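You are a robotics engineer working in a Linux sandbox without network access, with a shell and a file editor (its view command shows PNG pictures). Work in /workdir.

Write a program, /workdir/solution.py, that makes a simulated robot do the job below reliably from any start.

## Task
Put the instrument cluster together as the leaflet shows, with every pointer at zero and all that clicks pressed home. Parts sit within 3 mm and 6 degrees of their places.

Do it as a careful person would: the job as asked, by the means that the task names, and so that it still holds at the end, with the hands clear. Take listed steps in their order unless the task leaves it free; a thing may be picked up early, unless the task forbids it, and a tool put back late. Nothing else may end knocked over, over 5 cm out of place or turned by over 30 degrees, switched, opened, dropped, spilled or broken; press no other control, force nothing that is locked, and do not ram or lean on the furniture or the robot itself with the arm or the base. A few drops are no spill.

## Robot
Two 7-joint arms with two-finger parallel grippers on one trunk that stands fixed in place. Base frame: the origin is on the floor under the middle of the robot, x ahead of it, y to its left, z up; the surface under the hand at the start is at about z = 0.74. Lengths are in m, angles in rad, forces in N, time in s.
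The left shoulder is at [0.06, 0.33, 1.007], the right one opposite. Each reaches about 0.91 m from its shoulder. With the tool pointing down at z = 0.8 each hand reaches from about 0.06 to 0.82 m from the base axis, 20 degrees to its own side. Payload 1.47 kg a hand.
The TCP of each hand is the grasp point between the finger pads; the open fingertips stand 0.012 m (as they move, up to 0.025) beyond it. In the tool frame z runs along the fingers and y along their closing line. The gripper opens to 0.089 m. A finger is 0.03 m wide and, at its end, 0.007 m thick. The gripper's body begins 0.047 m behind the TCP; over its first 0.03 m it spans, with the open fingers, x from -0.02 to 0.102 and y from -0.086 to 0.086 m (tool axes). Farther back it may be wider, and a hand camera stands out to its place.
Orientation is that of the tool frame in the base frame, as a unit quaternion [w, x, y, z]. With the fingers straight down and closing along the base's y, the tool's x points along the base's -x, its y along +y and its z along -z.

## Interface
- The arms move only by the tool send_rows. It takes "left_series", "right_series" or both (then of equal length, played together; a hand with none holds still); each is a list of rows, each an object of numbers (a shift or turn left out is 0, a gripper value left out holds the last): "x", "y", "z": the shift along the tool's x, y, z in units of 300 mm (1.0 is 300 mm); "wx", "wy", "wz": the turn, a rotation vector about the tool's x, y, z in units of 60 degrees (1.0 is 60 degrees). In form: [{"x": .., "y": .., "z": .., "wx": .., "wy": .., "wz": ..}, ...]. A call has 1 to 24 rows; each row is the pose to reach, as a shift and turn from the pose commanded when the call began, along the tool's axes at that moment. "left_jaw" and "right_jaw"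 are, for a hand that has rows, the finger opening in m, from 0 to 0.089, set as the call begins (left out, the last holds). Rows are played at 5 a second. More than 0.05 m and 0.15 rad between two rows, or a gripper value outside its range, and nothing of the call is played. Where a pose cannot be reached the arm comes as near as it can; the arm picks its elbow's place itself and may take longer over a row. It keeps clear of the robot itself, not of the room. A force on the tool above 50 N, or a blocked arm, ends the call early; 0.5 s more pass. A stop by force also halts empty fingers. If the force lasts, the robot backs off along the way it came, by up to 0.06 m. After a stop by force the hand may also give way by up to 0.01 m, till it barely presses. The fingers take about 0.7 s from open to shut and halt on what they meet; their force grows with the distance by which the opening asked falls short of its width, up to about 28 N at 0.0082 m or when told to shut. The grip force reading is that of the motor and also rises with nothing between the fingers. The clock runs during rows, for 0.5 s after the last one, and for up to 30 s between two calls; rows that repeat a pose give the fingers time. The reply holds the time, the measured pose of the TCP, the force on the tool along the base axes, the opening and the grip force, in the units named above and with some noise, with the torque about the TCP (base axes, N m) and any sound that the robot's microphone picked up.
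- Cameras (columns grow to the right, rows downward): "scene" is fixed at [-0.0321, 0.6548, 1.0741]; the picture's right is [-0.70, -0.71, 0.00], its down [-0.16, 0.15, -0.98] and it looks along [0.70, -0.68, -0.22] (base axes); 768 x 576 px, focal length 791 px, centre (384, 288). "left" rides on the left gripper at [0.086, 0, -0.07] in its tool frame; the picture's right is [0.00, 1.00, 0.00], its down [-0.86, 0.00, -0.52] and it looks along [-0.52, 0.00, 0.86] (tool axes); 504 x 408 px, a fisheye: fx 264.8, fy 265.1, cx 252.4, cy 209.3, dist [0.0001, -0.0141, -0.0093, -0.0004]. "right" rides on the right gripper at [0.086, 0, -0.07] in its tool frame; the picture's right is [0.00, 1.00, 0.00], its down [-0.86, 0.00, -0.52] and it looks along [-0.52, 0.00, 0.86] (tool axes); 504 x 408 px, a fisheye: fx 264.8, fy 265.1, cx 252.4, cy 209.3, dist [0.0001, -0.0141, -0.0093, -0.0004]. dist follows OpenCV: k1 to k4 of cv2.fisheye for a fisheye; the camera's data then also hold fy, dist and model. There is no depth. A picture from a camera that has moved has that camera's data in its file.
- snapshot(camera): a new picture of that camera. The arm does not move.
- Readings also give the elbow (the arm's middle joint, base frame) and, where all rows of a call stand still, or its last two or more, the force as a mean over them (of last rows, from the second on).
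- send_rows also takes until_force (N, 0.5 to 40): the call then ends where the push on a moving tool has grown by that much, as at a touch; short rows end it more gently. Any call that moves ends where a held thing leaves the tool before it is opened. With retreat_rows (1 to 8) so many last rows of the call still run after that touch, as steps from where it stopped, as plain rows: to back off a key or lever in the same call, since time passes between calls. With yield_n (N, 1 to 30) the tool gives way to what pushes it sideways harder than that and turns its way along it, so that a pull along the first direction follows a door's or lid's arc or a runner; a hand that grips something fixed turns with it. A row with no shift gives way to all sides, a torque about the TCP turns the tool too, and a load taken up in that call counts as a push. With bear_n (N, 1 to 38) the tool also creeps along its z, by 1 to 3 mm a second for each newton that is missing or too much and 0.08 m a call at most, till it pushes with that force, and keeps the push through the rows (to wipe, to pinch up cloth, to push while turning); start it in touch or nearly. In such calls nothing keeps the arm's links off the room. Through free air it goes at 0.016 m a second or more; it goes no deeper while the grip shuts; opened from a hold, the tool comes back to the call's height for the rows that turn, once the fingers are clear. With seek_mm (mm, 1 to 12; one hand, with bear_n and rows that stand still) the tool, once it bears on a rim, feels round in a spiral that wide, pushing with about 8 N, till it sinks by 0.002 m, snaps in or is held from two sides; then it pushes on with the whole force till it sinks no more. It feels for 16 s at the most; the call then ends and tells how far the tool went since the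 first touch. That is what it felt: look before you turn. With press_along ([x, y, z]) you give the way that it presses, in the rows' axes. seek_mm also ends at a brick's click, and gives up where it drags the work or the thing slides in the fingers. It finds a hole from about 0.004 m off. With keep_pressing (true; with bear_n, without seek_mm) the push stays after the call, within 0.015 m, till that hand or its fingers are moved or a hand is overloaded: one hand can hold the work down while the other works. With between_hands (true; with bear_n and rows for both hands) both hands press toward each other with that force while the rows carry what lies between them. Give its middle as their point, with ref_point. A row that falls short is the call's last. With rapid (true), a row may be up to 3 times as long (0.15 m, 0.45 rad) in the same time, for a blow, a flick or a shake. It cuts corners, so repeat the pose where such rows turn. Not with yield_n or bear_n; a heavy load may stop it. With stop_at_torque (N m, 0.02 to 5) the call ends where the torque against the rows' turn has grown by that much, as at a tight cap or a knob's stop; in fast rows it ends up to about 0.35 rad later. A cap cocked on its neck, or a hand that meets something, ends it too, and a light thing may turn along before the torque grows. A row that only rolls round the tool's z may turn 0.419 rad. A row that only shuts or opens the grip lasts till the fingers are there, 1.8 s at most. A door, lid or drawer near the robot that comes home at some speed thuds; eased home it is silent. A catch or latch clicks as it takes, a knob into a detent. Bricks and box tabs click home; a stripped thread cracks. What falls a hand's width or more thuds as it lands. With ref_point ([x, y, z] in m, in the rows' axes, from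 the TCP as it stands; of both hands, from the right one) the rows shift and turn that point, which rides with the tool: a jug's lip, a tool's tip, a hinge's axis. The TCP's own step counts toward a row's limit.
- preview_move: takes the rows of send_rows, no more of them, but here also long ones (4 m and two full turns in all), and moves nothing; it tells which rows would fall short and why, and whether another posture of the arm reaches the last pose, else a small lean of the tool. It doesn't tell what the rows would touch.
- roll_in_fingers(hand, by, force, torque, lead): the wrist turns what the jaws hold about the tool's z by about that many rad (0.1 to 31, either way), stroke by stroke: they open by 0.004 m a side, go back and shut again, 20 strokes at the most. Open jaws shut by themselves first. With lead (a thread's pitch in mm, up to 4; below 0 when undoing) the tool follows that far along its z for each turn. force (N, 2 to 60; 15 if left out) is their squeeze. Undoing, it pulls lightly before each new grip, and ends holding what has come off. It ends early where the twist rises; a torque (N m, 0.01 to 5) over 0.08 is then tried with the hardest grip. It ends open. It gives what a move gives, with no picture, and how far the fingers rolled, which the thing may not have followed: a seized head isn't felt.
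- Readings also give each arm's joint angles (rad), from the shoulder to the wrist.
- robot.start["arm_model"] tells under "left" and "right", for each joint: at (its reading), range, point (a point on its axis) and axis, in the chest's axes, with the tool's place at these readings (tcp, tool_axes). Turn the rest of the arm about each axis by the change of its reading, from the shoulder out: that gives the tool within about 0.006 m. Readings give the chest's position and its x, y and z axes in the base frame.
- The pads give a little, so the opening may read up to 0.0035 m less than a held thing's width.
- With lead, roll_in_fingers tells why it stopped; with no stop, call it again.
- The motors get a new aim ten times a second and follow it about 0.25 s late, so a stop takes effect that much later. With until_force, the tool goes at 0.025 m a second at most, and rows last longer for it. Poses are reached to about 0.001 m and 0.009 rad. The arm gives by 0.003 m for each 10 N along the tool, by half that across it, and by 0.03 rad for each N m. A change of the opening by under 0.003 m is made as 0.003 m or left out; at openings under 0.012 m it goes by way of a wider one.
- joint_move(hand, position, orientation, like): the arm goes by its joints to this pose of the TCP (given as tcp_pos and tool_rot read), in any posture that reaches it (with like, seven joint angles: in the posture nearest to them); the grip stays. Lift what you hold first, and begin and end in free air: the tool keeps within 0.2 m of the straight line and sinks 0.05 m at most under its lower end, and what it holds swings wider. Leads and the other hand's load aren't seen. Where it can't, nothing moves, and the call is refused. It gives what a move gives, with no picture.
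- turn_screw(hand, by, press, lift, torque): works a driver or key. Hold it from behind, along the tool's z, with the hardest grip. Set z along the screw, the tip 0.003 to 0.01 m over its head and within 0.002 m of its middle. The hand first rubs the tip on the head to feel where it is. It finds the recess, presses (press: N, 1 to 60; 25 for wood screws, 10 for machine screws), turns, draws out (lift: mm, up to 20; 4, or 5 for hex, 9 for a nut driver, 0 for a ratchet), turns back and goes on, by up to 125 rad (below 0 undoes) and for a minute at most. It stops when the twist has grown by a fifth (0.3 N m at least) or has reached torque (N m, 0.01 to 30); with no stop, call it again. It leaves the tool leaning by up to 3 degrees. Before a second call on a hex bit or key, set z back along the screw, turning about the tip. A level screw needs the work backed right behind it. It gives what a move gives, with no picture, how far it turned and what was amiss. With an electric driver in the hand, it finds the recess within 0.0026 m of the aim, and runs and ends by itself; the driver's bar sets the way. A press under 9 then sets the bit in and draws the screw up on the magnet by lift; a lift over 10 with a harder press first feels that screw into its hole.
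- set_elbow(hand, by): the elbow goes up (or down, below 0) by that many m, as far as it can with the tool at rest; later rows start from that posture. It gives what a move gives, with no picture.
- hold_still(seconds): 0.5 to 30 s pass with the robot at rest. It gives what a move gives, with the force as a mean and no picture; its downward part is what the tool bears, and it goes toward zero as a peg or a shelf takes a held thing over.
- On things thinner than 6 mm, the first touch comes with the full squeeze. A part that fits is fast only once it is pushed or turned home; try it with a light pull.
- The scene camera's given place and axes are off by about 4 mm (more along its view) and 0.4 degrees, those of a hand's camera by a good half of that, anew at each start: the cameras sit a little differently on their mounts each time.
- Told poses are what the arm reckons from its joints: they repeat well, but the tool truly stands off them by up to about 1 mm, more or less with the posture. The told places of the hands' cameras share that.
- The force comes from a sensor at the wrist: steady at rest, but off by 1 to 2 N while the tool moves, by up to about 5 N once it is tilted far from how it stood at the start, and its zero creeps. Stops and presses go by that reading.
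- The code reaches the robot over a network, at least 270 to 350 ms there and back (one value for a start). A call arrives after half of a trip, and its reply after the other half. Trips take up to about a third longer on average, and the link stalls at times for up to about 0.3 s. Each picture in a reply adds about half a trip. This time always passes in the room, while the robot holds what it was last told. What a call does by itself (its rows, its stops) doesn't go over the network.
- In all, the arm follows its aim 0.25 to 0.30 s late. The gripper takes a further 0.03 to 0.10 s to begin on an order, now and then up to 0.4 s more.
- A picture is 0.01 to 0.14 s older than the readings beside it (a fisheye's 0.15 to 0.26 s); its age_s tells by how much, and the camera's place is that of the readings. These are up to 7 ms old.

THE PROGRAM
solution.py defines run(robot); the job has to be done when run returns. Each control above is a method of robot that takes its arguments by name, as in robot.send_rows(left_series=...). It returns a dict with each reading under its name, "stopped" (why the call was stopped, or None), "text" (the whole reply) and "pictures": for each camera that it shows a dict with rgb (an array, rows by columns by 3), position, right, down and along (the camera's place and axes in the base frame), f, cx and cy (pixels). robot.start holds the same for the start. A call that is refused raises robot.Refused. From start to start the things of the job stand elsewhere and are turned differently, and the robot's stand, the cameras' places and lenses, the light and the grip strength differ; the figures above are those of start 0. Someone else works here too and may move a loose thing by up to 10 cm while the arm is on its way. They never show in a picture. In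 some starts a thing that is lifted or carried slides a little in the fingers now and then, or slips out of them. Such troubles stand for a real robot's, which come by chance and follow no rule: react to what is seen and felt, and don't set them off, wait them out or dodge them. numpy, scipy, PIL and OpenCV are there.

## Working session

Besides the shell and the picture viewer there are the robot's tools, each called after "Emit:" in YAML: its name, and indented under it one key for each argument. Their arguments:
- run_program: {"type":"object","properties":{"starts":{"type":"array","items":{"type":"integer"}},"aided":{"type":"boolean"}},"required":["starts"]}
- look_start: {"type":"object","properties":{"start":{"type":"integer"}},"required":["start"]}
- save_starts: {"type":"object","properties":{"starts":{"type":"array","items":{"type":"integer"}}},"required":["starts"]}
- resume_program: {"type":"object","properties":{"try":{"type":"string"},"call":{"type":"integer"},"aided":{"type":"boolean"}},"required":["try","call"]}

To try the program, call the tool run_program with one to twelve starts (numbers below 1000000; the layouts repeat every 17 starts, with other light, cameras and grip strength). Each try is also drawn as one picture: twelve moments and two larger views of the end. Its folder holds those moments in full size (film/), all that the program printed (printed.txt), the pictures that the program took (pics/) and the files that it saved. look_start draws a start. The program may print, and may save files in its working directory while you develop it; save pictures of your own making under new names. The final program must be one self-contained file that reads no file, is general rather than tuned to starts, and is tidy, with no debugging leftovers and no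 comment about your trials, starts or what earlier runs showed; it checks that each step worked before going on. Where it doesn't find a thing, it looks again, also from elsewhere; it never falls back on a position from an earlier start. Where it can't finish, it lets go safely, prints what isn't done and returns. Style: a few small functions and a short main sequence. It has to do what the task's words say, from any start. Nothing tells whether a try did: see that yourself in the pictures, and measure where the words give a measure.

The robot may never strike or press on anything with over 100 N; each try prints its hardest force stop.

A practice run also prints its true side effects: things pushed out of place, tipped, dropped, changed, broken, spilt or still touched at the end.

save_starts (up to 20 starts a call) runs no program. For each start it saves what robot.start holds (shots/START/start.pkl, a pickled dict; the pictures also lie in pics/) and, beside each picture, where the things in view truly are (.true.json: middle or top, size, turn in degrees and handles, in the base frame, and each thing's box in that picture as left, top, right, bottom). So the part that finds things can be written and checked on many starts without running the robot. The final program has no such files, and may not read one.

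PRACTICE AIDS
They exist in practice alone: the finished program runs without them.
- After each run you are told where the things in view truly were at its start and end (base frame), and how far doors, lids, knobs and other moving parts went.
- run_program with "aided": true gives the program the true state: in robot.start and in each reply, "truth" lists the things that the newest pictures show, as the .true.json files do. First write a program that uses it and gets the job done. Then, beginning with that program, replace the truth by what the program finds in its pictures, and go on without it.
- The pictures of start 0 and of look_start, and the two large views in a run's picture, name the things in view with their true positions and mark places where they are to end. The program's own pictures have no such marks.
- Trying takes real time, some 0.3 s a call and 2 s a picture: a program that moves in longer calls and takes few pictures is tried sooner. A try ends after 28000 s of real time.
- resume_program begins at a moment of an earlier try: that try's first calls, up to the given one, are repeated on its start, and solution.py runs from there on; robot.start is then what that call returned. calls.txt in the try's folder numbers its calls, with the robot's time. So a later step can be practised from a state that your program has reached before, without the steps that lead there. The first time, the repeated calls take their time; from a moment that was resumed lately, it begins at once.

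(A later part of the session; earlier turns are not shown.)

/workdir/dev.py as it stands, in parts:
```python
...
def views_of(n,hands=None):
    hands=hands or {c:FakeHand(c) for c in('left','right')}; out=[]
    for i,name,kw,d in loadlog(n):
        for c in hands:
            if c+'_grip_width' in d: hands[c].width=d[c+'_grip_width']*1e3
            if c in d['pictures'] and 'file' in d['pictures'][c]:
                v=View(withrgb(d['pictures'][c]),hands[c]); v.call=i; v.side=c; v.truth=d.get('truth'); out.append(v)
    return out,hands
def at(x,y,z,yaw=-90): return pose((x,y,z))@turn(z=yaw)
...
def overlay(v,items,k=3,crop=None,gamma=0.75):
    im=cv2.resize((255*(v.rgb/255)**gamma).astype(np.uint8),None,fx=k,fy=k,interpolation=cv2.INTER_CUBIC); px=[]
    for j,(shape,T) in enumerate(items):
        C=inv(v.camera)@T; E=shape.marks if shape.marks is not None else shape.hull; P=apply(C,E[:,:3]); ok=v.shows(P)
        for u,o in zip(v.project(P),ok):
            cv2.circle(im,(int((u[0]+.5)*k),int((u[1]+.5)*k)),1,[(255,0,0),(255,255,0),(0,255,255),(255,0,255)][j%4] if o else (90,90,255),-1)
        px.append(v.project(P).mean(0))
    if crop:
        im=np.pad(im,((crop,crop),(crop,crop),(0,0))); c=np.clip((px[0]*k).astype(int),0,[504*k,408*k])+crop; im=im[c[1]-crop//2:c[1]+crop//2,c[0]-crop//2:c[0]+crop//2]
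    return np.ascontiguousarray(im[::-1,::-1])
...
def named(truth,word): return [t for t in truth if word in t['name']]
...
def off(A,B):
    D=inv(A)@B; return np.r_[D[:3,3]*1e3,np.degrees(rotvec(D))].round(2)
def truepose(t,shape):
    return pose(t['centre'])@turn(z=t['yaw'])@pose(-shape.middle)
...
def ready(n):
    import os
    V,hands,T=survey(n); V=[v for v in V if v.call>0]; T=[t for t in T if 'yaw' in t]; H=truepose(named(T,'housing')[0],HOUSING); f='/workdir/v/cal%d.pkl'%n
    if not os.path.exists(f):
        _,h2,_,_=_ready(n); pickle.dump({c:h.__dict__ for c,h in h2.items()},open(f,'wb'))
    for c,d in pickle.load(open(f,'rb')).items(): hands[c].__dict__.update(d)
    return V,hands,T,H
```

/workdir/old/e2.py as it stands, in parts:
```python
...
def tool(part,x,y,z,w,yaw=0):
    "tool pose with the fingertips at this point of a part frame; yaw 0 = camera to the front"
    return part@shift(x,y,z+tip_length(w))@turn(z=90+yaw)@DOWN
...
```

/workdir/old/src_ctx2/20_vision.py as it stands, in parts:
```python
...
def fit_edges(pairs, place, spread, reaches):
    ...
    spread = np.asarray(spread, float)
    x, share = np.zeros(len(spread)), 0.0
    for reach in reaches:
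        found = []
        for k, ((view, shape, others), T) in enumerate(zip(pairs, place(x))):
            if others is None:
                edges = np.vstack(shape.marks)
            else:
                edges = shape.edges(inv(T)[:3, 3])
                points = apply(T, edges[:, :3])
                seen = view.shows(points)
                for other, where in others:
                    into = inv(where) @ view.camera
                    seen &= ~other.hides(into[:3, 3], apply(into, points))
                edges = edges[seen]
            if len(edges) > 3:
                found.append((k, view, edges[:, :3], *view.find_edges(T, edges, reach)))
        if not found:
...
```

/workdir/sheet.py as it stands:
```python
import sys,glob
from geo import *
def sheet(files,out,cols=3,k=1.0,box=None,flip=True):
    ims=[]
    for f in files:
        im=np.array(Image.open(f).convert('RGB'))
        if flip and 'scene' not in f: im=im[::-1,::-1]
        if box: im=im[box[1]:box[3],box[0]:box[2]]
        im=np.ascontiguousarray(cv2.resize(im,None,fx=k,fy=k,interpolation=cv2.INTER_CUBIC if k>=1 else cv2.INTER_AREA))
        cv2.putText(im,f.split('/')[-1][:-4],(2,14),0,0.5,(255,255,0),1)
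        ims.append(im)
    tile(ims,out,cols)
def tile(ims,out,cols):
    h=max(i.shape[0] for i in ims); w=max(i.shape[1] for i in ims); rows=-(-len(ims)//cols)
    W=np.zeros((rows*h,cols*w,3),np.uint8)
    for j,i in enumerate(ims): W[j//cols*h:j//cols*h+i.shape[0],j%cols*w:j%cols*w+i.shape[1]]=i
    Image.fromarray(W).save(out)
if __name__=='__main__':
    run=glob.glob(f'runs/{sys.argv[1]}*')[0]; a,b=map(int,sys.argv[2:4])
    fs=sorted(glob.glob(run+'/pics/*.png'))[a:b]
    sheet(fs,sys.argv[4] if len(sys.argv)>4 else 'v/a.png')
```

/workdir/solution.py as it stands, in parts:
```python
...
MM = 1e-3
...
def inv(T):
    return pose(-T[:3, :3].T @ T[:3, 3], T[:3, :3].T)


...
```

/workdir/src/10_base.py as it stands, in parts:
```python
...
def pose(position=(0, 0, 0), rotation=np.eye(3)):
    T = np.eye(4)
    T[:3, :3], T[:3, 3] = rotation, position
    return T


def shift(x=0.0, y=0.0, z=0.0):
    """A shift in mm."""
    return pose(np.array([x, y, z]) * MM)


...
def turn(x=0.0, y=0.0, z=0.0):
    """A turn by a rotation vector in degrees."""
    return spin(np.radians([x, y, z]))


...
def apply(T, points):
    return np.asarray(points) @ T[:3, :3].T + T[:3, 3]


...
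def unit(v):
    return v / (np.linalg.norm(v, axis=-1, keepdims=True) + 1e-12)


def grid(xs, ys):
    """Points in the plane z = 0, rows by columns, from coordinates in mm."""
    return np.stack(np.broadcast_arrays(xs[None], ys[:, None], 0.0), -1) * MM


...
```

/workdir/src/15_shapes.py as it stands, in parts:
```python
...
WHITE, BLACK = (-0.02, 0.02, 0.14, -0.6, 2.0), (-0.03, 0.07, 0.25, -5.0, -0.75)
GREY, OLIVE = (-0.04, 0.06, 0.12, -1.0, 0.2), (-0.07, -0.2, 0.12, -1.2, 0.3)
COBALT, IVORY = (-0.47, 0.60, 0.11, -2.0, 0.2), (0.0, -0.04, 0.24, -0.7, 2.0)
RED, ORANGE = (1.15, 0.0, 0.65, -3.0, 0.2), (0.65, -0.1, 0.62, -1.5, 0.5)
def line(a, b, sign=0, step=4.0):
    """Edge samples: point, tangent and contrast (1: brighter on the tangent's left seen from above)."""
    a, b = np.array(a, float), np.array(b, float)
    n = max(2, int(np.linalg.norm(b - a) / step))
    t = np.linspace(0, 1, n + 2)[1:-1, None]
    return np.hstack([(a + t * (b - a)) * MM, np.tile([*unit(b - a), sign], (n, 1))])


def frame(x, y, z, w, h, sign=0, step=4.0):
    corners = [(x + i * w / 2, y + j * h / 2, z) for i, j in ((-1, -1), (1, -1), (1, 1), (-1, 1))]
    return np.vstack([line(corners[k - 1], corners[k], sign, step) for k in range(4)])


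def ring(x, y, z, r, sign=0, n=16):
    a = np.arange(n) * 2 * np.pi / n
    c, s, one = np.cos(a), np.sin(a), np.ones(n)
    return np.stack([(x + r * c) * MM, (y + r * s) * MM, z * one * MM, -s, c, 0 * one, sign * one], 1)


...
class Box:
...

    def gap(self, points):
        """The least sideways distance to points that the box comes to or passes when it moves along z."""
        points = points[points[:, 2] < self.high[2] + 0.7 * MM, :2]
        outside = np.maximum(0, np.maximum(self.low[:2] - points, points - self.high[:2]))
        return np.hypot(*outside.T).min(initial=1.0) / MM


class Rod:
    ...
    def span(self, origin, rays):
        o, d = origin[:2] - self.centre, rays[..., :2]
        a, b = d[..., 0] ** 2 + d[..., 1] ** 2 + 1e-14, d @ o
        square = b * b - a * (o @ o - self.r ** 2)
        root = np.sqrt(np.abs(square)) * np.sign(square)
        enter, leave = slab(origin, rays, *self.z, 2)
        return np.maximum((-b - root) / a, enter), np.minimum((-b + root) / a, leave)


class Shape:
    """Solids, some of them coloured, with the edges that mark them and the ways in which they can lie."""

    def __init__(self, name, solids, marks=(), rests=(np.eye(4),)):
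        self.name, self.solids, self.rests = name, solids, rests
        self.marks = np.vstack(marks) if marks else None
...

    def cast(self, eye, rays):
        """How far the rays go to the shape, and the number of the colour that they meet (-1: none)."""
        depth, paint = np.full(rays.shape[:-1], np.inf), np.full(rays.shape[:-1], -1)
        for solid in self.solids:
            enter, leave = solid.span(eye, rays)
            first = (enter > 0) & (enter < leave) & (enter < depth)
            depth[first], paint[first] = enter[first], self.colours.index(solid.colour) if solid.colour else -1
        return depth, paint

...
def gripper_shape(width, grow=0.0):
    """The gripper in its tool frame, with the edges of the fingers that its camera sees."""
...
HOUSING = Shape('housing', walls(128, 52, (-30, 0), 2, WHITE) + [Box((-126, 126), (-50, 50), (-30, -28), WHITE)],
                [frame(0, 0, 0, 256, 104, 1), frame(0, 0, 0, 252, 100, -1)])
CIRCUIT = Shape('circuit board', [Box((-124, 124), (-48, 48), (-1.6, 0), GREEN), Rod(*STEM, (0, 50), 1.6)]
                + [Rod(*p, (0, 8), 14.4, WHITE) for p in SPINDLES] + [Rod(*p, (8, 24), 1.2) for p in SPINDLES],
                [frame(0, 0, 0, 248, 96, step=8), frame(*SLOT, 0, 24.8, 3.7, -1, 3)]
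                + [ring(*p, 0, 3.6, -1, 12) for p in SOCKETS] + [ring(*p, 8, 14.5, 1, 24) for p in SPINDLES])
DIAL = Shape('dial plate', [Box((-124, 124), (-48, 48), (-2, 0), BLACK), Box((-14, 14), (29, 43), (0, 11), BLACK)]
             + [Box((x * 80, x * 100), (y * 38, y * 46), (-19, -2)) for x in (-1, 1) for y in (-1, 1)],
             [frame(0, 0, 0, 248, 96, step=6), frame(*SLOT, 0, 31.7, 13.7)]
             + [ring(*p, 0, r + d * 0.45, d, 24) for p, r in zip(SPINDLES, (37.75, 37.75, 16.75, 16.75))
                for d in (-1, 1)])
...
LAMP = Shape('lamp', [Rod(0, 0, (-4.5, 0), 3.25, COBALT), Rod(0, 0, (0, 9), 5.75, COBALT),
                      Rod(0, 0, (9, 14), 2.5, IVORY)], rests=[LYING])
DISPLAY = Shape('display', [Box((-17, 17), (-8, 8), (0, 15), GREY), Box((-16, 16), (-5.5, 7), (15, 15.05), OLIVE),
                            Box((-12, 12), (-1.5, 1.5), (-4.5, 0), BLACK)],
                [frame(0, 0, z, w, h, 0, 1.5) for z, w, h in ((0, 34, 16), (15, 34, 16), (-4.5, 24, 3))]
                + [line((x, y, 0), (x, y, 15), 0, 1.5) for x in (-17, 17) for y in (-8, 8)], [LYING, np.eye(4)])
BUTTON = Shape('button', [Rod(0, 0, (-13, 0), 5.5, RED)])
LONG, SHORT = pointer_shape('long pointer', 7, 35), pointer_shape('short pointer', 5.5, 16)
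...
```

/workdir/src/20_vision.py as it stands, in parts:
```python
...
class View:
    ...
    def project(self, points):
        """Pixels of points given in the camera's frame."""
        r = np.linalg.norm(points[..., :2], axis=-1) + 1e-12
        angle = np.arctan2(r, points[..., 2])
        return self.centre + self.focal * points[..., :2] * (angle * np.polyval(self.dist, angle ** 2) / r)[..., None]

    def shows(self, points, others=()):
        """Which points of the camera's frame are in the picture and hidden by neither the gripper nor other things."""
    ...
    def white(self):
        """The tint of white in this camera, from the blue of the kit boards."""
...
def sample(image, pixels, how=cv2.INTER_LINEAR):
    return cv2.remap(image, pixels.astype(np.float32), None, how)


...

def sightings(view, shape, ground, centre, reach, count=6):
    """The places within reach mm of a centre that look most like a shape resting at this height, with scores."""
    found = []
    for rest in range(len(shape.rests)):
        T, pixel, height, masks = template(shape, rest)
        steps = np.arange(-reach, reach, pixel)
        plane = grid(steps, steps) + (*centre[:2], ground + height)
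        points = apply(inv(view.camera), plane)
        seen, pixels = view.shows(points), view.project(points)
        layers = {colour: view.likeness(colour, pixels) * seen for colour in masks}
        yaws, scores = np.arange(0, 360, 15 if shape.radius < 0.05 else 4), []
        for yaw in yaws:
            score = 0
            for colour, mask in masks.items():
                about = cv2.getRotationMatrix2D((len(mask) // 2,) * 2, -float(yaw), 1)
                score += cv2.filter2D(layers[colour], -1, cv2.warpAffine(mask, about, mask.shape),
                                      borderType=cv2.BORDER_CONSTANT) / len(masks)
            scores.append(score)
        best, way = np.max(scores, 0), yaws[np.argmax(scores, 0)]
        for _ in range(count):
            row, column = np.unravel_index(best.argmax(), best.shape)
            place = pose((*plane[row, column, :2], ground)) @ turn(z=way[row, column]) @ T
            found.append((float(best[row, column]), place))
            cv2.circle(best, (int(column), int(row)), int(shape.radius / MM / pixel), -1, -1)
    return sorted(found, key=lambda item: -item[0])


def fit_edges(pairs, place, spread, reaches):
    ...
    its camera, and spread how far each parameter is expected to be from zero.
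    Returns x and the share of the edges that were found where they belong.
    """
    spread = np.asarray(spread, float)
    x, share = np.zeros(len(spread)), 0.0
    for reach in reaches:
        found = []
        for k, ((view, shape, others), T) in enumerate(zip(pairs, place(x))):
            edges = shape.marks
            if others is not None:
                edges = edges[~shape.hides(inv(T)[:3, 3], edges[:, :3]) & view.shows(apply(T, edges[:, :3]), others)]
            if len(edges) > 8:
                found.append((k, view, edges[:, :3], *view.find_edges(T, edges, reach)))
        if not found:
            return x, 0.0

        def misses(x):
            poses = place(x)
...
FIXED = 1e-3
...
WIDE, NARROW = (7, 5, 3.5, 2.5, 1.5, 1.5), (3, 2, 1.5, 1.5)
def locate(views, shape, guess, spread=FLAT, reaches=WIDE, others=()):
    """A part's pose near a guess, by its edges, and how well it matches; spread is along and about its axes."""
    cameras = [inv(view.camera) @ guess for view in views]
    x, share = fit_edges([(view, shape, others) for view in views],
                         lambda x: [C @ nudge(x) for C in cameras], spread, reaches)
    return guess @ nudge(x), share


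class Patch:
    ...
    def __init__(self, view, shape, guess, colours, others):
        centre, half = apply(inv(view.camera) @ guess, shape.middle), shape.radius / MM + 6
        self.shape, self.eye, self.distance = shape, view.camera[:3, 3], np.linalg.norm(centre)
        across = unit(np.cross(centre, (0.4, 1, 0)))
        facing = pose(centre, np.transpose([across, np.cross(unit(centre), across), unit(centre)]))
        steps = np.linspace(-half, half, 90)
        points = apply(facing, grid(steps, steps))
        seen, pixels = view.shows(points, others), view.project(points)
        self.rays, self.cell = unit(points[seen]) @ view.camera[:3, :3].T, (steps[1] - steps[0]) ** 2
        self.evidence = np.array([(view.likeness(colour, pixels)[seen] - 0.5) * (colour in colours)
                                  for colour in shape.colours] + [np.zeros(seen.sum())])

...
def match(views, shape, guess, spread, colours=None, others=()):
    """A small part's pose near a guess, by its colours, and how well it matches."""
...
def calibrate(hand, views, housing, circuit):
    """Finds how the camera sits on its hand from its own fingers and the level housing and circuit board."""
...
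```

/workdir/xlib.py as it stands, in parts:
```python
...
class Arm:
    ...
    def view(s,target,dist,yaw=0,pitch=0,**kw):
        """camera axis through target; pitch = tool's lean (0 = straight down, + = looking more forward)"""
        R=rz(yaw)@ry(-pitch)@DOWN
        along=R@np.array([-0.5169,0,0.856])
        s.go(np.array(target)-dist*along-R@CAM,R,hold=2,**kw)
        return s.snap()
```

View /workdir/v/a.png

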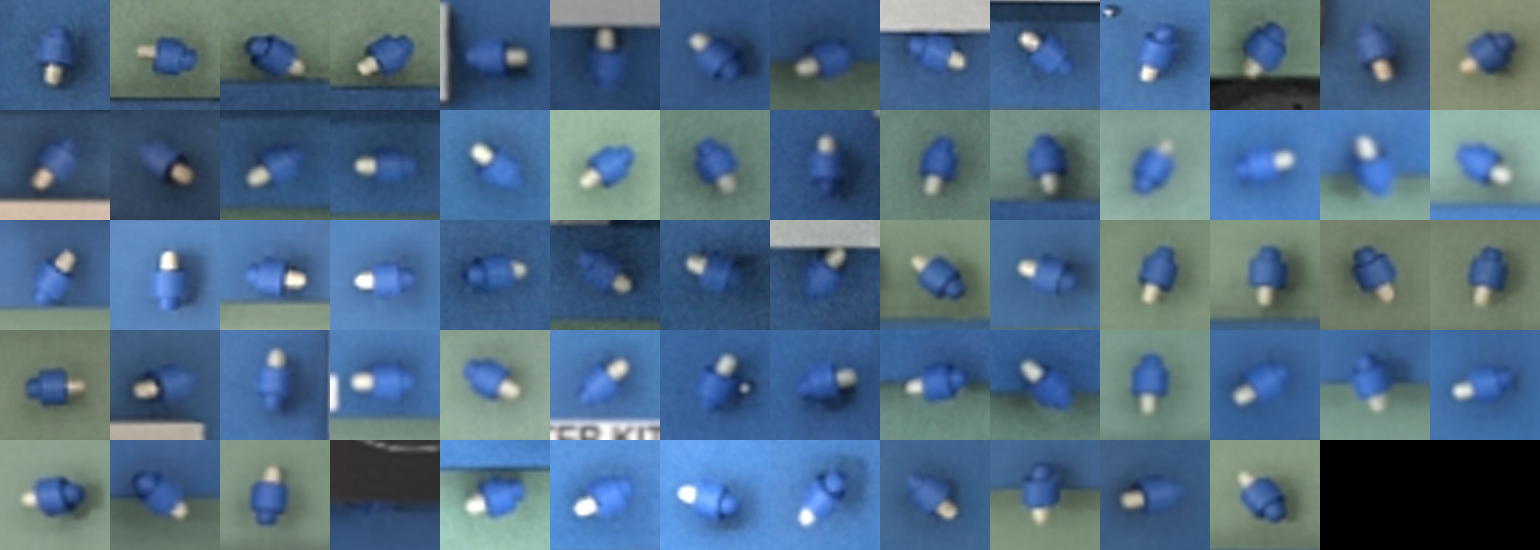

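View /workdir/v/b.png

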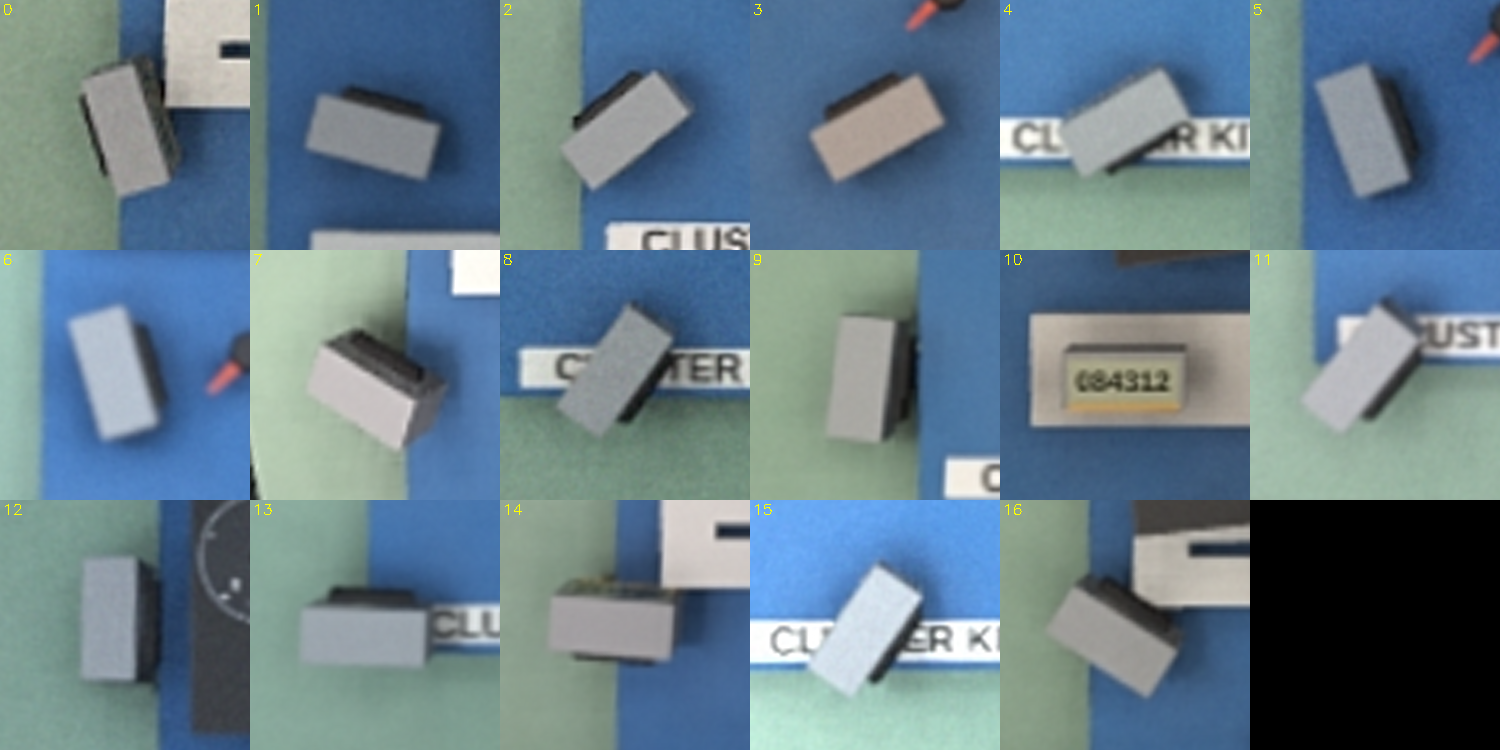

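```bash
cd /workdir && python3 - <<'EOF'
s=open('src/15_shapes.py').read()
s=s.replace("GREY, OLIVE = (-0.04, 0.06, 0.12, -1.0, 0.2), (-0.07, -0.2, 0.12, -1.2, 0.3)","GREY, OLIVE = (-0.04, 0.07, 0.1, -1.2, 0.3), (-0.07, -0.2, 0.16, -1.4, 0.4)")
s=s.replace("COBALT, IVORY = (-0.47, 0.60, 0.11, -2.0, 0.2), (0.0, -0.04, 0.24, -0.7, 2.0)","COBALT, IVORY = (-0.45, 0.58, 0.11, -2.0, 0.2), (0.0, 0.01, 0.16, -0.5, 2.0)")
open('src/15_shapes.py','w').write(s)
s=open('src/20_vision.py').read()
s=s.replace("def sightings(view, shape, ground, centre, reach, count=6):","def sightings(view, shape, ground, centre, reach, others=(), count=6):")
s=s.replace("seen, pixels = view.shows(points), view.project(points)\n        layers","seen, pixels = view.shows(points, others), view.project(points)\n        layers")
open('src/20_vision.py','w').write(s)
EOF
cat > t12.py <<'EOF'
from dev import *
import time
word=sys.argv[1]; shape={'lamp':LAMP,'display':DISPLAY,'button':BUTTON,'long':LONG,'short':SHORT}[word]
def sharpest(V,P,others,k=2):
    def cost(v):
        c=apply(inv(v.camera),P[None]); return np.linalg.norm(c)/max(unit(c)[0,2],.1)+(0 if v.shows(c,others)[0] else 9)
    return sorted(V,key=cost)[:k]
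for n in range(17):
    V,hands,T,H=ready(n); L=[v for v in V if v.side=='left' and v.call<=18]
    lf=named(T,'leaflet')[0]
    others=[(HOUSING,H),(CIRCUIT,H@shift(0,150,-16.4)),(DIAL,truepose(named(T,'dial pl')[0],DIAL))]
    t0=time.time(); S=[]
    for v in L:
        c=v.camera; S+=[(s,P,v.call) for s,P in sightings(v,shape,.754 if word in('long','short') else .745,c[:3,3]+c[:3,2]*.2*[1,1,0],260,others)]
    S.sort(key=lambda a:-a[0]); K=[]
    for s,P,c in S:
        m=apply(P,shape.middle)
        if all(np.linalg.norm(m-apply(Q,shape.middle))>.016 for _,Q,_ in K): K.append((s,P,c))
    tr=named(T,word); out=[]; false=[]; t1=time.time()
    for s,P,c in K[:len(tr)+3]:
        W=sharpest(L,apply(P,shape.middle),others)
        Q,q=match(W,shape,P,(4,4,4,3,15,3) if word in('lamp','display') else (4,4,4,FIXED,FIXED,10),others=others)
        m=apply(Q,shape.middle); d=[np.linalg.norm((m-t['centre']))*1e3 for t in tr]
        if min(d)<10: out.append('%.2f,%.2f/%.1f'%(s,q,min(d)))
        else: false.append('%.2f,%.2f@%s'%(s,q,(apply(inv(H),m)[:2]*1e3).round().astype(int)))
    print(n,' '.join(out),'| MISSED' if len(out)<len(tr) else '|',' '.join(false[:3]),'%.1fs %.1fs'%(t1-t0,time.time()-t1))
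EOF
python3 t12.py lamp > v/o1.txt 2>&1 & python3 t12.py display > v/o2.txt 2>&1; wait; cat v/o1.txt v/o2.txt
```

```text
0 0.61,0.55/1.2 0.58,0.59/1.2 0.57,0.63/1.7 0.57,0.51/1.0 | 0.37,0.31@[-109  -54] 0.34,0.22@[191 -70] 0.33,0.44@[-121   51] 5.3s 1.5s
Traceback (most recent call last):
  File "/workdir/t12.py", line 10, in <module>
    lf=named(T,'leaflet')[0]
       ~~~~~~~~~~~~~~~~~~^^^
IndexError: list index out of range
0 0.56,0.78/4.1 | 0.41,0.51@[-35 285] 0.38,0.57@[-120  -41] 0.38,0.84@[  6 290] 6.8s 1.0s
Traceback (most recent call last):
  File "/workdir/t12.py", line 10, in <module>
    lf=named(T,'leaflet')[0]
       ~~~~~~~~~~~~~~~~~~^^^
IndexError: list index out of range
```

```bash
cd /workdir && sed -i '/lf=named/d' t12.py && export OMP_NUM_THREADS=1 OPENBLAS_NUM_THREADS=1; python3 t12.py lamp > v/o1.txt 2>&1 & python3 t12.py display > v/o2.txt 2>&1; wait; cat v/o1.txt v/o2.txt
```

```text
0 0.61,0.55/1.2 0.58,0.59/1.2 0.57,0.63/1.7 0.57,0.51/1.0 | 0.37,0.31@[-109  -54] 0.34,0.22@[191 -70] 0.33,0.44@[-121   51] 6.1s 2.0s
1 0.62,0.73/1.7 0.61,0.58/0.8 0.59,0.65/2.0 0.56,0.75/3.1 | 0.35,0.20@[120  62] 0.35,0.22@[-119   47] 0.29,0.16@[-251   49] 5.5s 1.4s
2 0.61,0.59/1.4 0.59,0.46/1.4 0.59,0.69/1.5 0.54,0.64/1.6 | 0.34,0.02@[-123   46] 0.34,0.00@[-122  -43] 0.33,0.24@[-361   72] 5.1s 1.6s
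3 0.60,0.70/2.1 0.59,0.69/1.9 0.58,0.64/2.5 0.54,0.51/1.7 | 0.34,0.25@[-140   42] 0.33,0.23@[-116  -63] 0.33,0.23@[-207   74] 5.9s 1.8s
4 0.64,0.59/1.9 0.60,0.57/1.7 0.59,0.62/2.5 0.55,0.51/1.7 | 0.35,-0.01@[-104  338] 0.34,0.27@[-139   50] 0.34,0.18@[-119   63] 6.1s 2.1s
5 0.61,0.68/1.9 0.56,0.43/1.1 0.53,0.48/1.1 0.50,0.41/0.8 | 0.39,0.85@[-96  15] 0.39,0.17@[-96 -38] 0.36,0.17@[-120   63] 5.5s 2.2s
6 0.60,0.59/2.3 0.53,0.71/1.7 0.49,0.41/0.6 0.46,0.48/3.5 0.33,0.36/1.2 | 0.35,0.25@[-140   54] 0.32,0.00@[112  49] 6.8s 1.8s
7 0.62,0.64/2.4 0.60,0.66/2.0 0.55,0.74/3.5 0.53,0.78/2.9 | 0.37,0.18@[-119   61] 0.36,0.27@[-140   40] 0.35,0.00@[133  68] 5.3s 1.6s
8 0.60,0.59/1.7 0.60,0.54/2.0 0.59,0.52/1.5 0.54,0.70/1.8 | 0.35,0.67@[-123   52] 0.34,0.24@[-191   66] 0.33,0.00@[-122  -43] 5.2s 1.7s
9 0.59,0.50/0.8 0.56,0.53/1.1 0.56,0.49/2.2 0.54,0.70/2.1 0.50,0.51/1.1 | 0.36,0.26@[-116  -64] 0.35,0.02@[-123   47] 5.5s 2.1s
10 0.59,0.69/2.2 0.55,0.48/2.8 0.54,0.49/2.4 0.53,0.46/1.6 | 0.45,0.62@[-265  243] 0.35,0.27@[-139   54] 0.35,0.26@[-140   42] 5.3s 2.3s
11 0.58,0.60/3.3 0.57,0.68/2.7 0.55,0.56/1.2 0.52,0.38/2.0 | 0.36,0.12@[-99 246] 0.35,0.16@[-141  -39] 0.35,0.00@[-17  -4] 6.1s 1.6s
12 0.63,0.56/1.3 0.60,0.66/1.0 0.58,0.68/1.1 0.57,0.67/1.9 | 0.35,0.00@[-92  34] 0.35,0.28@[-107  -50] 0.35,0.20@[-191   67] 5.3s 1.4s
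13 0.56,0.49/2.0 0.55,0.73/1.9 0.55,0.76/1.2 0.54,0.67/2.8 | 0.34,0.00@[-116   35] 0.33,0.25@[-117  -64] 0.30,0.25@[-141   41] 5.4s 1.7s
14 0.59,0.54/2.8 0.54,0.51/2.9 0.52,0.65/2.2 | MISSED 0.34,0.23@[-403   23] 0.33,0.25@[-118  -64] 0.33,0.20@[-193   64] 5.6s 1.5s
15 0.62,0.51/1.2 0.59,0.67/0.8 0.55,0.56/1.8 0.54,0.60/2.0 | 0.36,0.02@[-116   49] 0.36,0.25@[-119  -64] 6.5s 1.2s
16 0.58,0.64/1.3 0.57,0.71/2.7 0.56,0.54/2.0 0.53,0.67/2.3 | 0.33,0.28@[-141   55] 0.31,0.01@[-118   48] 0.31,0.08@[-61 352] 5.7s 2.2s
0 0.56,0.78/4.1 | 0.41,0.51@[-35 285] 0.38,0.57@[-120  -41] 0.38,0.84@[  6 290] 6.9s 1.3s
1 0.70,0.85/1.9 | 0.45,0.77@[-110  296] 0.43,0.52@[-125  -41] 0.43,0.62@[-138  296] 5.1s 1.3s
2 0.69,0.79/2.7 | 0.62,0.73@[-120  -41] 0.49,0.63@[-117   48] 0.47,0.84@[-277   62] 5.8s 1.3s
3 0.75,0.80/2.9 | 0.55,0.70@[-198 -210] 0.54,0.72@[-275 -220] 0.51,0.65@[-342 -212] 6.0s 0.8s
4 0.53,0.75/6.8 | 0.47,0.69@[-120  -42] 0.46,0.60@[-117   48] 0.45,0.66@[ -78 -145] 5.3s 1.1s
5 0.72,0.80/3.7 | 0.45,0.65@[-283 -155] 0.41,0.55@[-116   49] 0.41,0.56@[254 -64] 5.8s 1.3s
6 0.73,0.82/4.3 | 0.53,0.73@[-124  -41] 0.46,0.62@[-117   50] 0.42,0.94@[-304 -192] 5.6s 1.4s
7 0.65,0.80/3.3 | 0.46,0.80@[109  43] 0.45,0.67@[-116   45] 0.45,0.82@[-157  293] 6.5s 1.5s
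8 0.60,0.71/3.2 | 0.49,0.53@[-125  -39] 0.45,0.56@[182 287] 0.43,0.67@[-120   38] 5.4s 1.0s
9 0.74,0.87/5.4 | 0.50,0.63@[-122  -40] 0.47,0.77@[110  45] 0.45,0.60@[-116   47] 5.4s 1.0s
10  | MISSED 0.57,0.60@[-124  -40] 0.46,0.74@[145 278] 0.44,0.77@[-121   38] 6.6s 1.0s
11 0.51,0.72/5.3 | 0.45,0.68@[235 -62] 0.45,0.64@[ -14 -221] 0.44,0.69@[210 -63] 5.0s 0.9s
12 0.76,0.89/4.9 0.60,0.93/6.9 | 0.45,0.57@[-281 -155] 0.43,0.57@[-117   50] 5.7s 1.3s
13 0.64,0.88/1.4 | 0.55,0.62@[-125  -40] 0.49,0.54@[-127   40] 0.41,0.56@[-120    1] 6.1s 1.4s
14 0.68,0.77/5.3 | 0.46,0.79@[107  46] 0.46,0.69@[-124   40] 0.44,0.76@[-120  -31] 5.4s 1.7s
15 0.59,0.68/4.7 | 0.49,0.80@[-123  -40] 0.45,0.84@[110  45] 0.44,0.57@[-212   52] 5.4s 1.1s
16 0.73,0.84/2.3 | 0.56,0.58@[-127  -40] 0.56,0.85@[-389   53] 0.53,0.73@[111  46] 5.0s 0.8s
```

```bash
cd /workdir && for r in 8 9; do echo run $r; python3 - <<EOF
from dev import *
V,h=views_of($r)
print([(v.call,v.side,round(v.width),(v.tool[:3,3]*1e3).round().tolist()) for v in V if v.call>36][:16])
EOF
done; cat old/src_ctx2/* | grep -n "LAMP\|POINTERS\|BUTTON" | head
```

```text
run 8
[(40, 'left', 24, [553.0, 88.0, 800.0]), (42, 'left', 16, [553.0, 88.0, 775.0]), (44, 'left', 7, [553.0, 88.0, 775.0]), (46, 'left', 7, [553.0, 88.0, 914.0]), (50, 'right', 30, [449.0, 31.0, 981.0]), (52, 'right', 22, [449.0, 31.0, 955.0]), (53, 'left', 7, [451.0, 48.0, 911.0]), (58, 'right', 12, [449.0, 30.0, 980.0]), (62, 'right', 12, [529.0, -58.0, 816.0]), (64, 'right', 12, [529.0, -58.0, 793.0]), (66, 'right', 12, [530.0, -58.0, 788.0]), (68, 'right', 12, [530.0, -58.0, 788.0]), (70, 'right', 12, [530.0, -58.0, 788.0]), (72, 'right', 12, [530.0, -58.0, 788.0]), (74, 'right', 12, [530.0, -58.0, 788.0]), (76, 'right', 12, [530.0, -58.0, 788.0])]
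run 9
[(40, 'left', 24, [553.0, 88.0, 800.0]), (42, 'left', 16, [553.0, 88.0, 775.0]), (44, 'left', 7, [553.0, 88.0, 775.0]), (46, 'left', 7, [553.0, 88.0, 914.0]), (50, 'right', 30, [449.0, 31.0, 981.0]), (52, 'right', 22, [449.0, 31.0, 955.0]), (53, 'left', 7, [451.0, 48.0, 911.0]), (58, 'right', 12, [449.0, 30.0, 980.0]), (62, 'right', 12, [529.0, -58.0, 816.0]), (64, 'right', 12, [529.0, -58.0, 793.0]), (66, 'right', 12, [530.0, -58.0, 788.0]), (68, 'right', 12, [530.0, -58.0, 788.0]), (70, 'right', 12, [530.0, -58.0, 788.0]), (72, 'right', 12, [530.0, -58.0, 788.0]), (74, 'right', 12, [530.0, -58.0, 788.0]), (76, 'right', 12, [530.0, -58.0, 788.0])]
470:LAMP = Shape([], outlined=[Rod(0, 0, (-4.5, 0), 3.25), Rod(0, 0, (0, 9), 5.75), Rod(0, 0, (9, 14), 2.5)])
472:BUTTON = Shape([], outlined=[Rod(0, 0, (-13, 0), 5.5)])
484:POINTERS = [pointer_shape(7, 35), pointer_shape(5.5, 16)]
```

```bash
cd /workdir && cat >> dev.py <<'EOF'
def patchview(v,shape,T,size=None,px=240,extra=()):
    "a zoomed view with the outline of the painted shape"
    c=apply(inv(v.camera)@T,shape.middle); half=size or shape.radius/MM+6
    across=unit(np.cross((0,1,0),c)); F=pose(c,np.transpose([-across,-np.cross(unit(c),across),unit(c)])); st=np.linspace(-half,half,px); P=apply(F,grid(st,st))
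    im=np.clip(255*(np.maximum(sample(v.rgb,v.project(P),cv2.INTER_CUBIC),0)/255)**.8,0,255).astype(np.uint8)
    for k,(sh,W) in enumerate([(shape,T),*extra]):
        I=inv(W)@v.camera; d,paint=sh.cast(I[:3,3],unit(P)@I[:3,:3].T)
        e=(paint!=np.roll(paint,1,0))|(paint!=np.roll(paint,1,1)); im[e]=[(255,0,0),(255,255,0),(0,255,255)][k%3]
    return im
def label(im,t): cv2.putText(im,str(t),(2,12),0,.42,(255,255,0),1); return im
EOF
cat > t13.py <<'EOF'
from dev import *
V,h=views_of(9)
H=at(.503,-.08,.778)
for c in h:
    W=[v for v in V if v.side==c and v.call>0][:2]; h[c].white=W[0].white(); print(calibrate(h[c],W,H,H@shift(0,150,-16.4))[1],h[c].white)
V={v.call:v for v in V}
def lying(x,y,z,direction): return pose((x,y,z))@turn(z=direction+90)@turn(x=90)
ims=[]
T=lying(.532,.091,.7537,172)@shift(z=-5)
for calls,sp in (((40,),(3,.2,3,FIXED,10,FIXED)),((42,),(3,.2,3,FIXED,10,FIXED)),((40,42),(3,2,3,FIXED,10,FIXED))):
    Q,q=match([V[c] for c in calls],LAMP,T,sp); print(calls,off(T,Q),q)
    ims.append(label(patchview(V[calls[0]],LAMP,Q),calls))
G=inv(V[42].tool)@Q
for c in (44,46):
    P,q=match([V[c]],LAMP,V[c].tool@G,(1,.3,1,FIXED,FIXED,FIXED)); print(c,off(V[c].tool@G,P),q); ims.append(label(patchview(V[c],LAMP,P),c))
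X=V[53].tool@G
for calls in ((50,),(52,),(50,52)):
    P,q=match([V[c] for c in calls],LAMP,X,(1.5,1.5,1.5,FIXED,FIXED,FIXED),others=[(gripper_shape(7),V[53].tool)]); print(calls,off(X,P),q); ims.append(label(patchview(V[calls[0]],LAMP,P),calls))
G=inv(V[52].tool)@P
for c in (58,62,64,66,76):
    P,q=match([V[c]],LAMP,V[c].tool@G,(1.5,1.5,.2,FIXED,FIXED,FIXED)); print(c,off(V[c].tool@G,P),q,(inv(V[c].tool)@P)[:3,3]*1e3); ims.append(label(patchview(V[c],LAMP,P),c))
tile(ims,'v/a.png',6)
EOF
python3 t13.py
```

```text
0.9806051202482544 [ 0.055 -0.081  4.997]
0.9566869300911854 [ 0.034 -0.051  5.131]
(40,) [ 0.05  0.01 -0.74  0.   -0.93  0.  ] 0.7386644077415074
(42,) [-0.4  -0.01 -1.06  0.    0.99  0.  ] 0.6776858826395828
(40, 42) [-0.31 -2.55 -2.46  0.    1.18  0.  ] 0.7014351505003639
44 [ 0.1  -0.01 -0.48  0.    0.    0.  ] 0.5280162386211642
46 [ 0.46 -0.01 -0.3   0.    0.    0.  ] 0.7019598742250142
(50,) [-0.18  4.19  1.3   0.    0.    0.  ] 0.5117968426360912
(52,) [-0.32  3.67  1.9   0.    0.    0.  ] 0.33932963179229436
(50, 52) [-0.19  4.65  0.97  0.    0.    0.  ] 0.3397436596505339
58 [ 9.7  -0.34  0.02  0.    0.    0.  ] 0.0 [  0.742 -10.116  27.789]
62 [ 9.76 -0.56  0.02  0.    0.    0.  ] 0.0 [  0.965 -10.173  27.761]
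64 [ 9.67 -0.17  0.01  0.    0.    0.  ] 0.0 [  0.578 -10.095  27.815]
66 [ 9.67 -0.17  0.01  0.    0.    0.  ] 0.0 [  0.578 -10.095  27.815]
76 [ 9.67 -0.17  0.01  0.    0.    0.  ] 0.0 [  0.578 -10.095  27.815]
```

View /workdir/v/a.png

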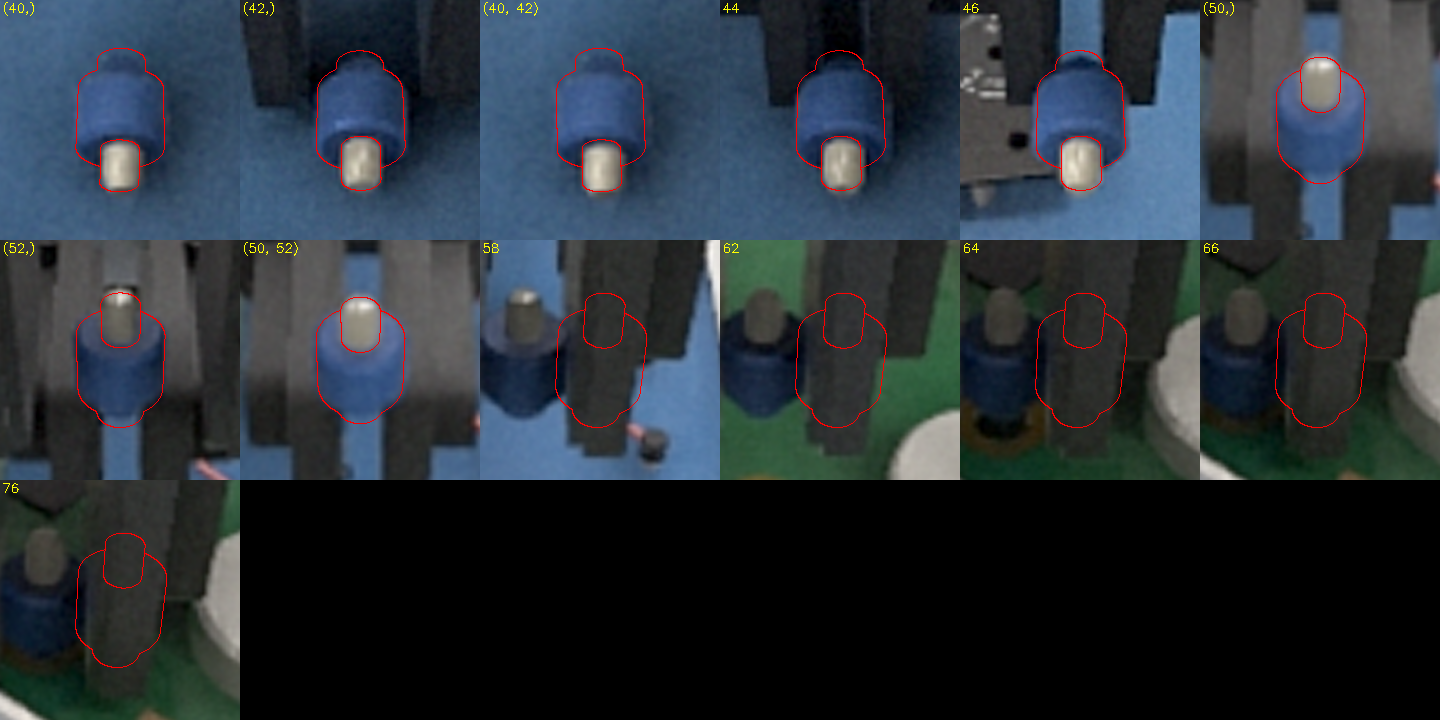

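```bash
cd /workdir && ls old/src_ctx2 && cat old/src_ctx2/* | grep -n -A22 "def outline\|def edges\|def silhouette" | head -70
```

```text
10_base.py
20_vision.py
30_hand.py
40_parts.py
124:    def outline(self, eye, step):
125-        (x0, y0, z0), (x1, y1, z1) = self.low / MM, self.high / MM
126-        return np.vstack([frame((x0 + x1) / 2, (y0 + y1) / 2, z, x1 - x0, y1 - y0, 0, step) for z in (z0, z1)]
127-                         + [line((x, y, z0), (x, y, z1), 0, step) for x in (x0, x1) for y in (y0, y1)])
128-
129-
130-class Rod:
131-    """An upright cylinder."""
132-
133-    def __init__(self, x, y, z, r):
134-        self.centre, self.z, self.r = np.array([x, y]) * MM, np.array(z) * MM, r * MM
135-
136-    def span(self, origin, rays):
137-        o, d = origin[:2] - self.centre, rays[..., :2]
138-        a, b = (d * d).sum(-1) + 1e-12, d @ o
139-        square = b * b - a * (o @ o - self.r ** 2)
140-        root = np.sqrt(np.abs(square)) * np.sign(square)
141-        ends = (self.z - origin[2]) / np.where(np.abs(rays[..., 2:]) < 1e-9, 1e-9, rays[..., 2:])
142-        return np.maximum((-b - root) / a, ends.min(-1)), np.minimum((-b + root) / a, ends.max(-1))
143-
144-    def distance(self, points):
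145-        side = np.linalg.norm(points[..., :2] - self.centre, axis=-1) - self.r
146-        end = np.maximum(self.z[0] - points[..., 2], points[..., 2] - self.z[1])
--
149:    def outline(self, eye, step):
150-        (x, y), (z0, z1), r = self.centre / MM, self.z / MM, self.r / MM
151-        edges = [ring(x, y, z, r, 0, max(12, int(6.3 * r / step))) for z in (z0, z1)]
152-        to_eye = eye[:2] - self.centre
153-        half = np.arccos(min(1.0, self.r / (np.linalg.norm(to_eye) + 1e-9)))
154-        for a in np.arctan2(to_eye[1], to_eye[0]) + np.array([-half, half]):
155-            p = (x + r * np.cos(a), y + r * np.sin(a))
156-            edges.append(line((*p, z0), (*p, z1), 0, step))
157-        return np.vstack(edges)
158-
159-
160-class Shape:
161-    """Solids, and the edges by which they are recognised: given marks and the outlines of some solids."""
162-
163-    def __init__(self, solids, marks=(), outlined=(), step=1.5):
164-        self.solids, self.marks, self.outlined, self.step = [*solids, *outlined], list(marks), outlined, step
165-
166-    def hides(self, eye, points, margin=0.6 * MM):
167-        depth = np.linalg.norm(points - eye, axis=-1)
168-        rays, hidden = (points - eye) / depth[..., None], np.zeros(depth.shape, bool)
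169-        for solid in self.solids:
170-            enter, leave = solid.span(eye, rays)
171-            hidden |= (enter > 0) & (np.minimum(leave, depth) - enter > margin)
--
174:    def edges(self, eye):
175-        edges = np.vstack(self.marks + [solid.outline(eye, self.step) for solid in self.outlined])
176-        return edges[~self.hides(eye, edges[:, :3])]
177-
178-    def distance(self, points):
179-        return np.min([solid.distance(points) for solid in self.solids], 0)
180-
181-
182-def gripper_shape(width, grow=0.0):
183-    """The gripper in its tool frame, with the edges of the fingers that its camera sees."""
184-    h, t, g = width / 2, tip_length(width), grow
185-    solids, marks = [Box((-40, 38), (-54, 54), (-150, -44 + g))], []
186-    for s in (-1, 1):
187-        solids += [Box((-15.5 - g, 15.5 + g), (s * (h - g), s * (h + 7 + g)), (t - 42, t + g)),
188-                   Box((-8 - g, 8 + g), (s * h, s * (h + 13 + g)), (t - 42, t - 9 + g)),
189-                   Box((-16 - g, 16 + g), (s * (h - g - 2), s * (h / 2 + 52 + g)), (-60, t - 42 + g))]
190-        marks += [line((15.6, s * (h + 7.3), t - 15), (15.6, s * (h + 7.3), t - 4), 0, 1.0),
191-                  line((-15, s * (h + 0.3), t - 19), (-15, s * (h + 0.3), t - 3), 0, 1.5),
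192-                  line((-14, s * (h + 0.3), t - 0.9), (14, s * (h + 0.3), t - 0.9), 0, 2.0)]
193-    return Shape(solids, marks)
194-
195-
```

```bash
cd /workdir
python3 - <<'EOF'
s=open('src/15_shapes.py').read()
s=s.replace('''    def gap(self, points):
        """The least sideways''','''    def outline(self, eye):
        (x0, y0, z0), (x1, y1, z1) = self.low / MM, self.high / MM
        return np.vstack([frame((x0 + x1) / 2, (y0 + y1) / 2, z, x1 - x0, y1 - y0, 0, 1.2) for z in (z0, z1)]
                         + [line((x, y, z0), (x, y, z1), 0, 1.2) for x in (x0, x1) for y in (y0, y1)])

    def gap(self, points):
        """The least sideways''')
s=s.replace('''        return np.maximum((-b - root) / a, enter), np.minimum((-b + root) / a, leave)
''','''        return np.maximum((-b - root) / a, enter), np.minimum((-b + root) / a, leave)

    def outline(self, eye):
        (x, y), (z0, z1), r, way = self.centre / MM, self.z / MM, self.r / MM, eye[:2] - self.centre
        sides = np.arctan2(way[1], way[0]) + np.arccos(self.r / max(self.r, np.linalg.norm(way))) * np.array([-1, 1])
        return np.vstack([ring(x, y, z, r, 0, int(6 * r)) for z in (z0, z1)]
                         + [line((*p, z0), (*p, z1), 0, 1.0) for p in zip(x + r * np.cos(sides), y + r * np.sin(sides))])
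''')
a=s.index('class Shape:'); b=s.index('    def cast(')
s=s[:a]+'''class Shape:
    """Coloured solids, with the edges that mark them (else their outlines) and the ways in which they can lie."""

    def __init__(self, name, solids, marks=(), rests=(np.eye(4),), flips=(np.eye(4),)):
        self.name, self.solids, self.marks, self.rests, self.flips = name, solids, list(marks), rests, flips
        self.hull = np.vstack([solid.hull for solid in solids])
        self.middle = (self.hull.min(0) + self.hull.max(0)) / 2
        self.radius = np.linalg.norm(self.hull - self.middle, axis=1).max()
        self.colours = list(dict.fromkeys(solid.colour for solid in solids if solid.colour))

    def edges(self, eye):
        return np.vstack(self.marks or [solid.outline(eye) for solid in self.solids])

'''+s[b:]
open('src/15_shapes.py','w').write(s)
s=open('src/20_vision.py').read()
s=s.replace("edges = shape.marks\n","edges = shape.edges(inv(T)[:3, 3])\n")
open('src/20_vision.py','w').write(s)
s=open('dev.py').read()
s=s.replace("E=shape.marks if shape.marks is not None else shape.hull","E=shape.edges(inv(C)[:3,3])")
open('dev.py','w').write(s)
EOF
cat > t13.py <<'EOF'
from dev import *
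V,h=views_of(9)
H=at(.503,-.08,.778)
for c in h:
    W=[v for v in V if v.side==c and v.call>0][:2]; h[c].white=W[0].white(); print(calibrate(h[c],W,H,H@shift(0,150,-16.4))[1],h[c].white)
V={v.call:v for v in V}
def lying(x,y,z,direction): return pose((x,y,z))@turn(z=direction+90)@turn(x=90)
ims=[]
T=lying(.532,.091,.7537,172)@shift(z=-5)
for calls,sp in (((40,),(3,.2,3,FIXED,10,FIXED)),((40,42),(3,2,3,FIXED,10,FIXED)),((42,),(3,.2,3,FIXED,10,FIXED))):
    Q,q=locate([V[c] for c in calls],LAMP,T,sp); print(calls,off(T,Q),q)
    ims.append(label(patchview(V[calls[0]],LAMP,Q),calls))
G=inv(V[42].tool)@Q
for c in (44,46):
    P,q=locate([V[c]],LAMP,V[c].tool@G,(1,.3,1,FIXED,FIXED,FIXED),NARROW); print(c,off(V[c].tool@G,P),q); ims.append(label(patchview(V[c],LAMP,P),c))
X=V[53].tool@G
for calls in ((50,),(52,),(50,52)):
    P,q=locate([V[c] for c in calls],LAMP,X,(1.5,1.5,1.5,FIXED,FIXED,FIXED),others=[(gripper_shape(7),V[53].tool)]); print(calls,off(X,P),q); ims.append(label(patchview(V[calls[0]],LAMP,P),calls))
G=inv(V[52].tool)@P; print(G[:3,3]*1e3); G[1,3]=0
for c in (58,62,64,66,76):
    P,q=locate([V[c]],LAMP,V[c].tool@G,(1.5,1.5,.2,FIXED,FIXED,FIXED)); print(c,off(V[c].tool@G,P),q,(inv(V[c].tool)@P)[:3,3]*1e3); ims.append(label(patchview(V[c],LAMP,P),c))
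tile(ims[:12],'v/a.png',6)
EOF
python3 t13.py
```

```text
0.9806051202482544 [ 0.055 -0.081  4.997]
0.9566869300911854 [ 0.034 -0.051  5.131]
(40,) [ 0.7  -0.    0.27 -0.   -2.23 -0.  ] 0.5495495495495496
(40, 42) [-0.08  2.04  1.4  -0.    1.3   0.  ] 0.5205479452054794
(42,) [-0.08  0.02 -0.15  0.    0.04 -0.  ] 0.6355140186915887
44 [ 0.59 -0.    0.28  0.   -0.   -0.  ] 0.4318181818181818
46 [ 0.48 -0.02  0.29 -0.    0.   -0.  ] 0.5113636363636364
(50,) [-0.15  0.28 -0.01  0.    0.    0.  ] 0.6538461538461539
(52,) [-0.39  0.31  1.16 -0.    0.   -0.  ] 0.6346153846153846
(50, 52) [-0.33  0.33  0.89 -0.    0.   -0.  ] 0.6086956521739131
[ 1.856 -0.419 25.486]
58 [ 0.25  0.04 -0.01  0.    0.    0.  ] 0.6176470588235294 [ 1.823 -0.252 25.496]
62 [ 0.33 -0.13 -0.01  0.    0.   -0.  ] 0.4927536231884058 [ 1.99  -0.33  25.471]
64 [ 0.36 -0.91 -0.03  0.    0.    0.  ] 0.42028985507246375 [ 2.767 -0.359 25.405]
66 [ 0.39 -0.86 -0.03  0.    0.    0.  ] 0.42028985507246375 [ 2.714 -0.382 25.41 ]
76 [ 0.36 -0.82 -0.03  0.    0.    0.  ] 0.391304347826087 [ 2.673 -0.358 25.419]
```

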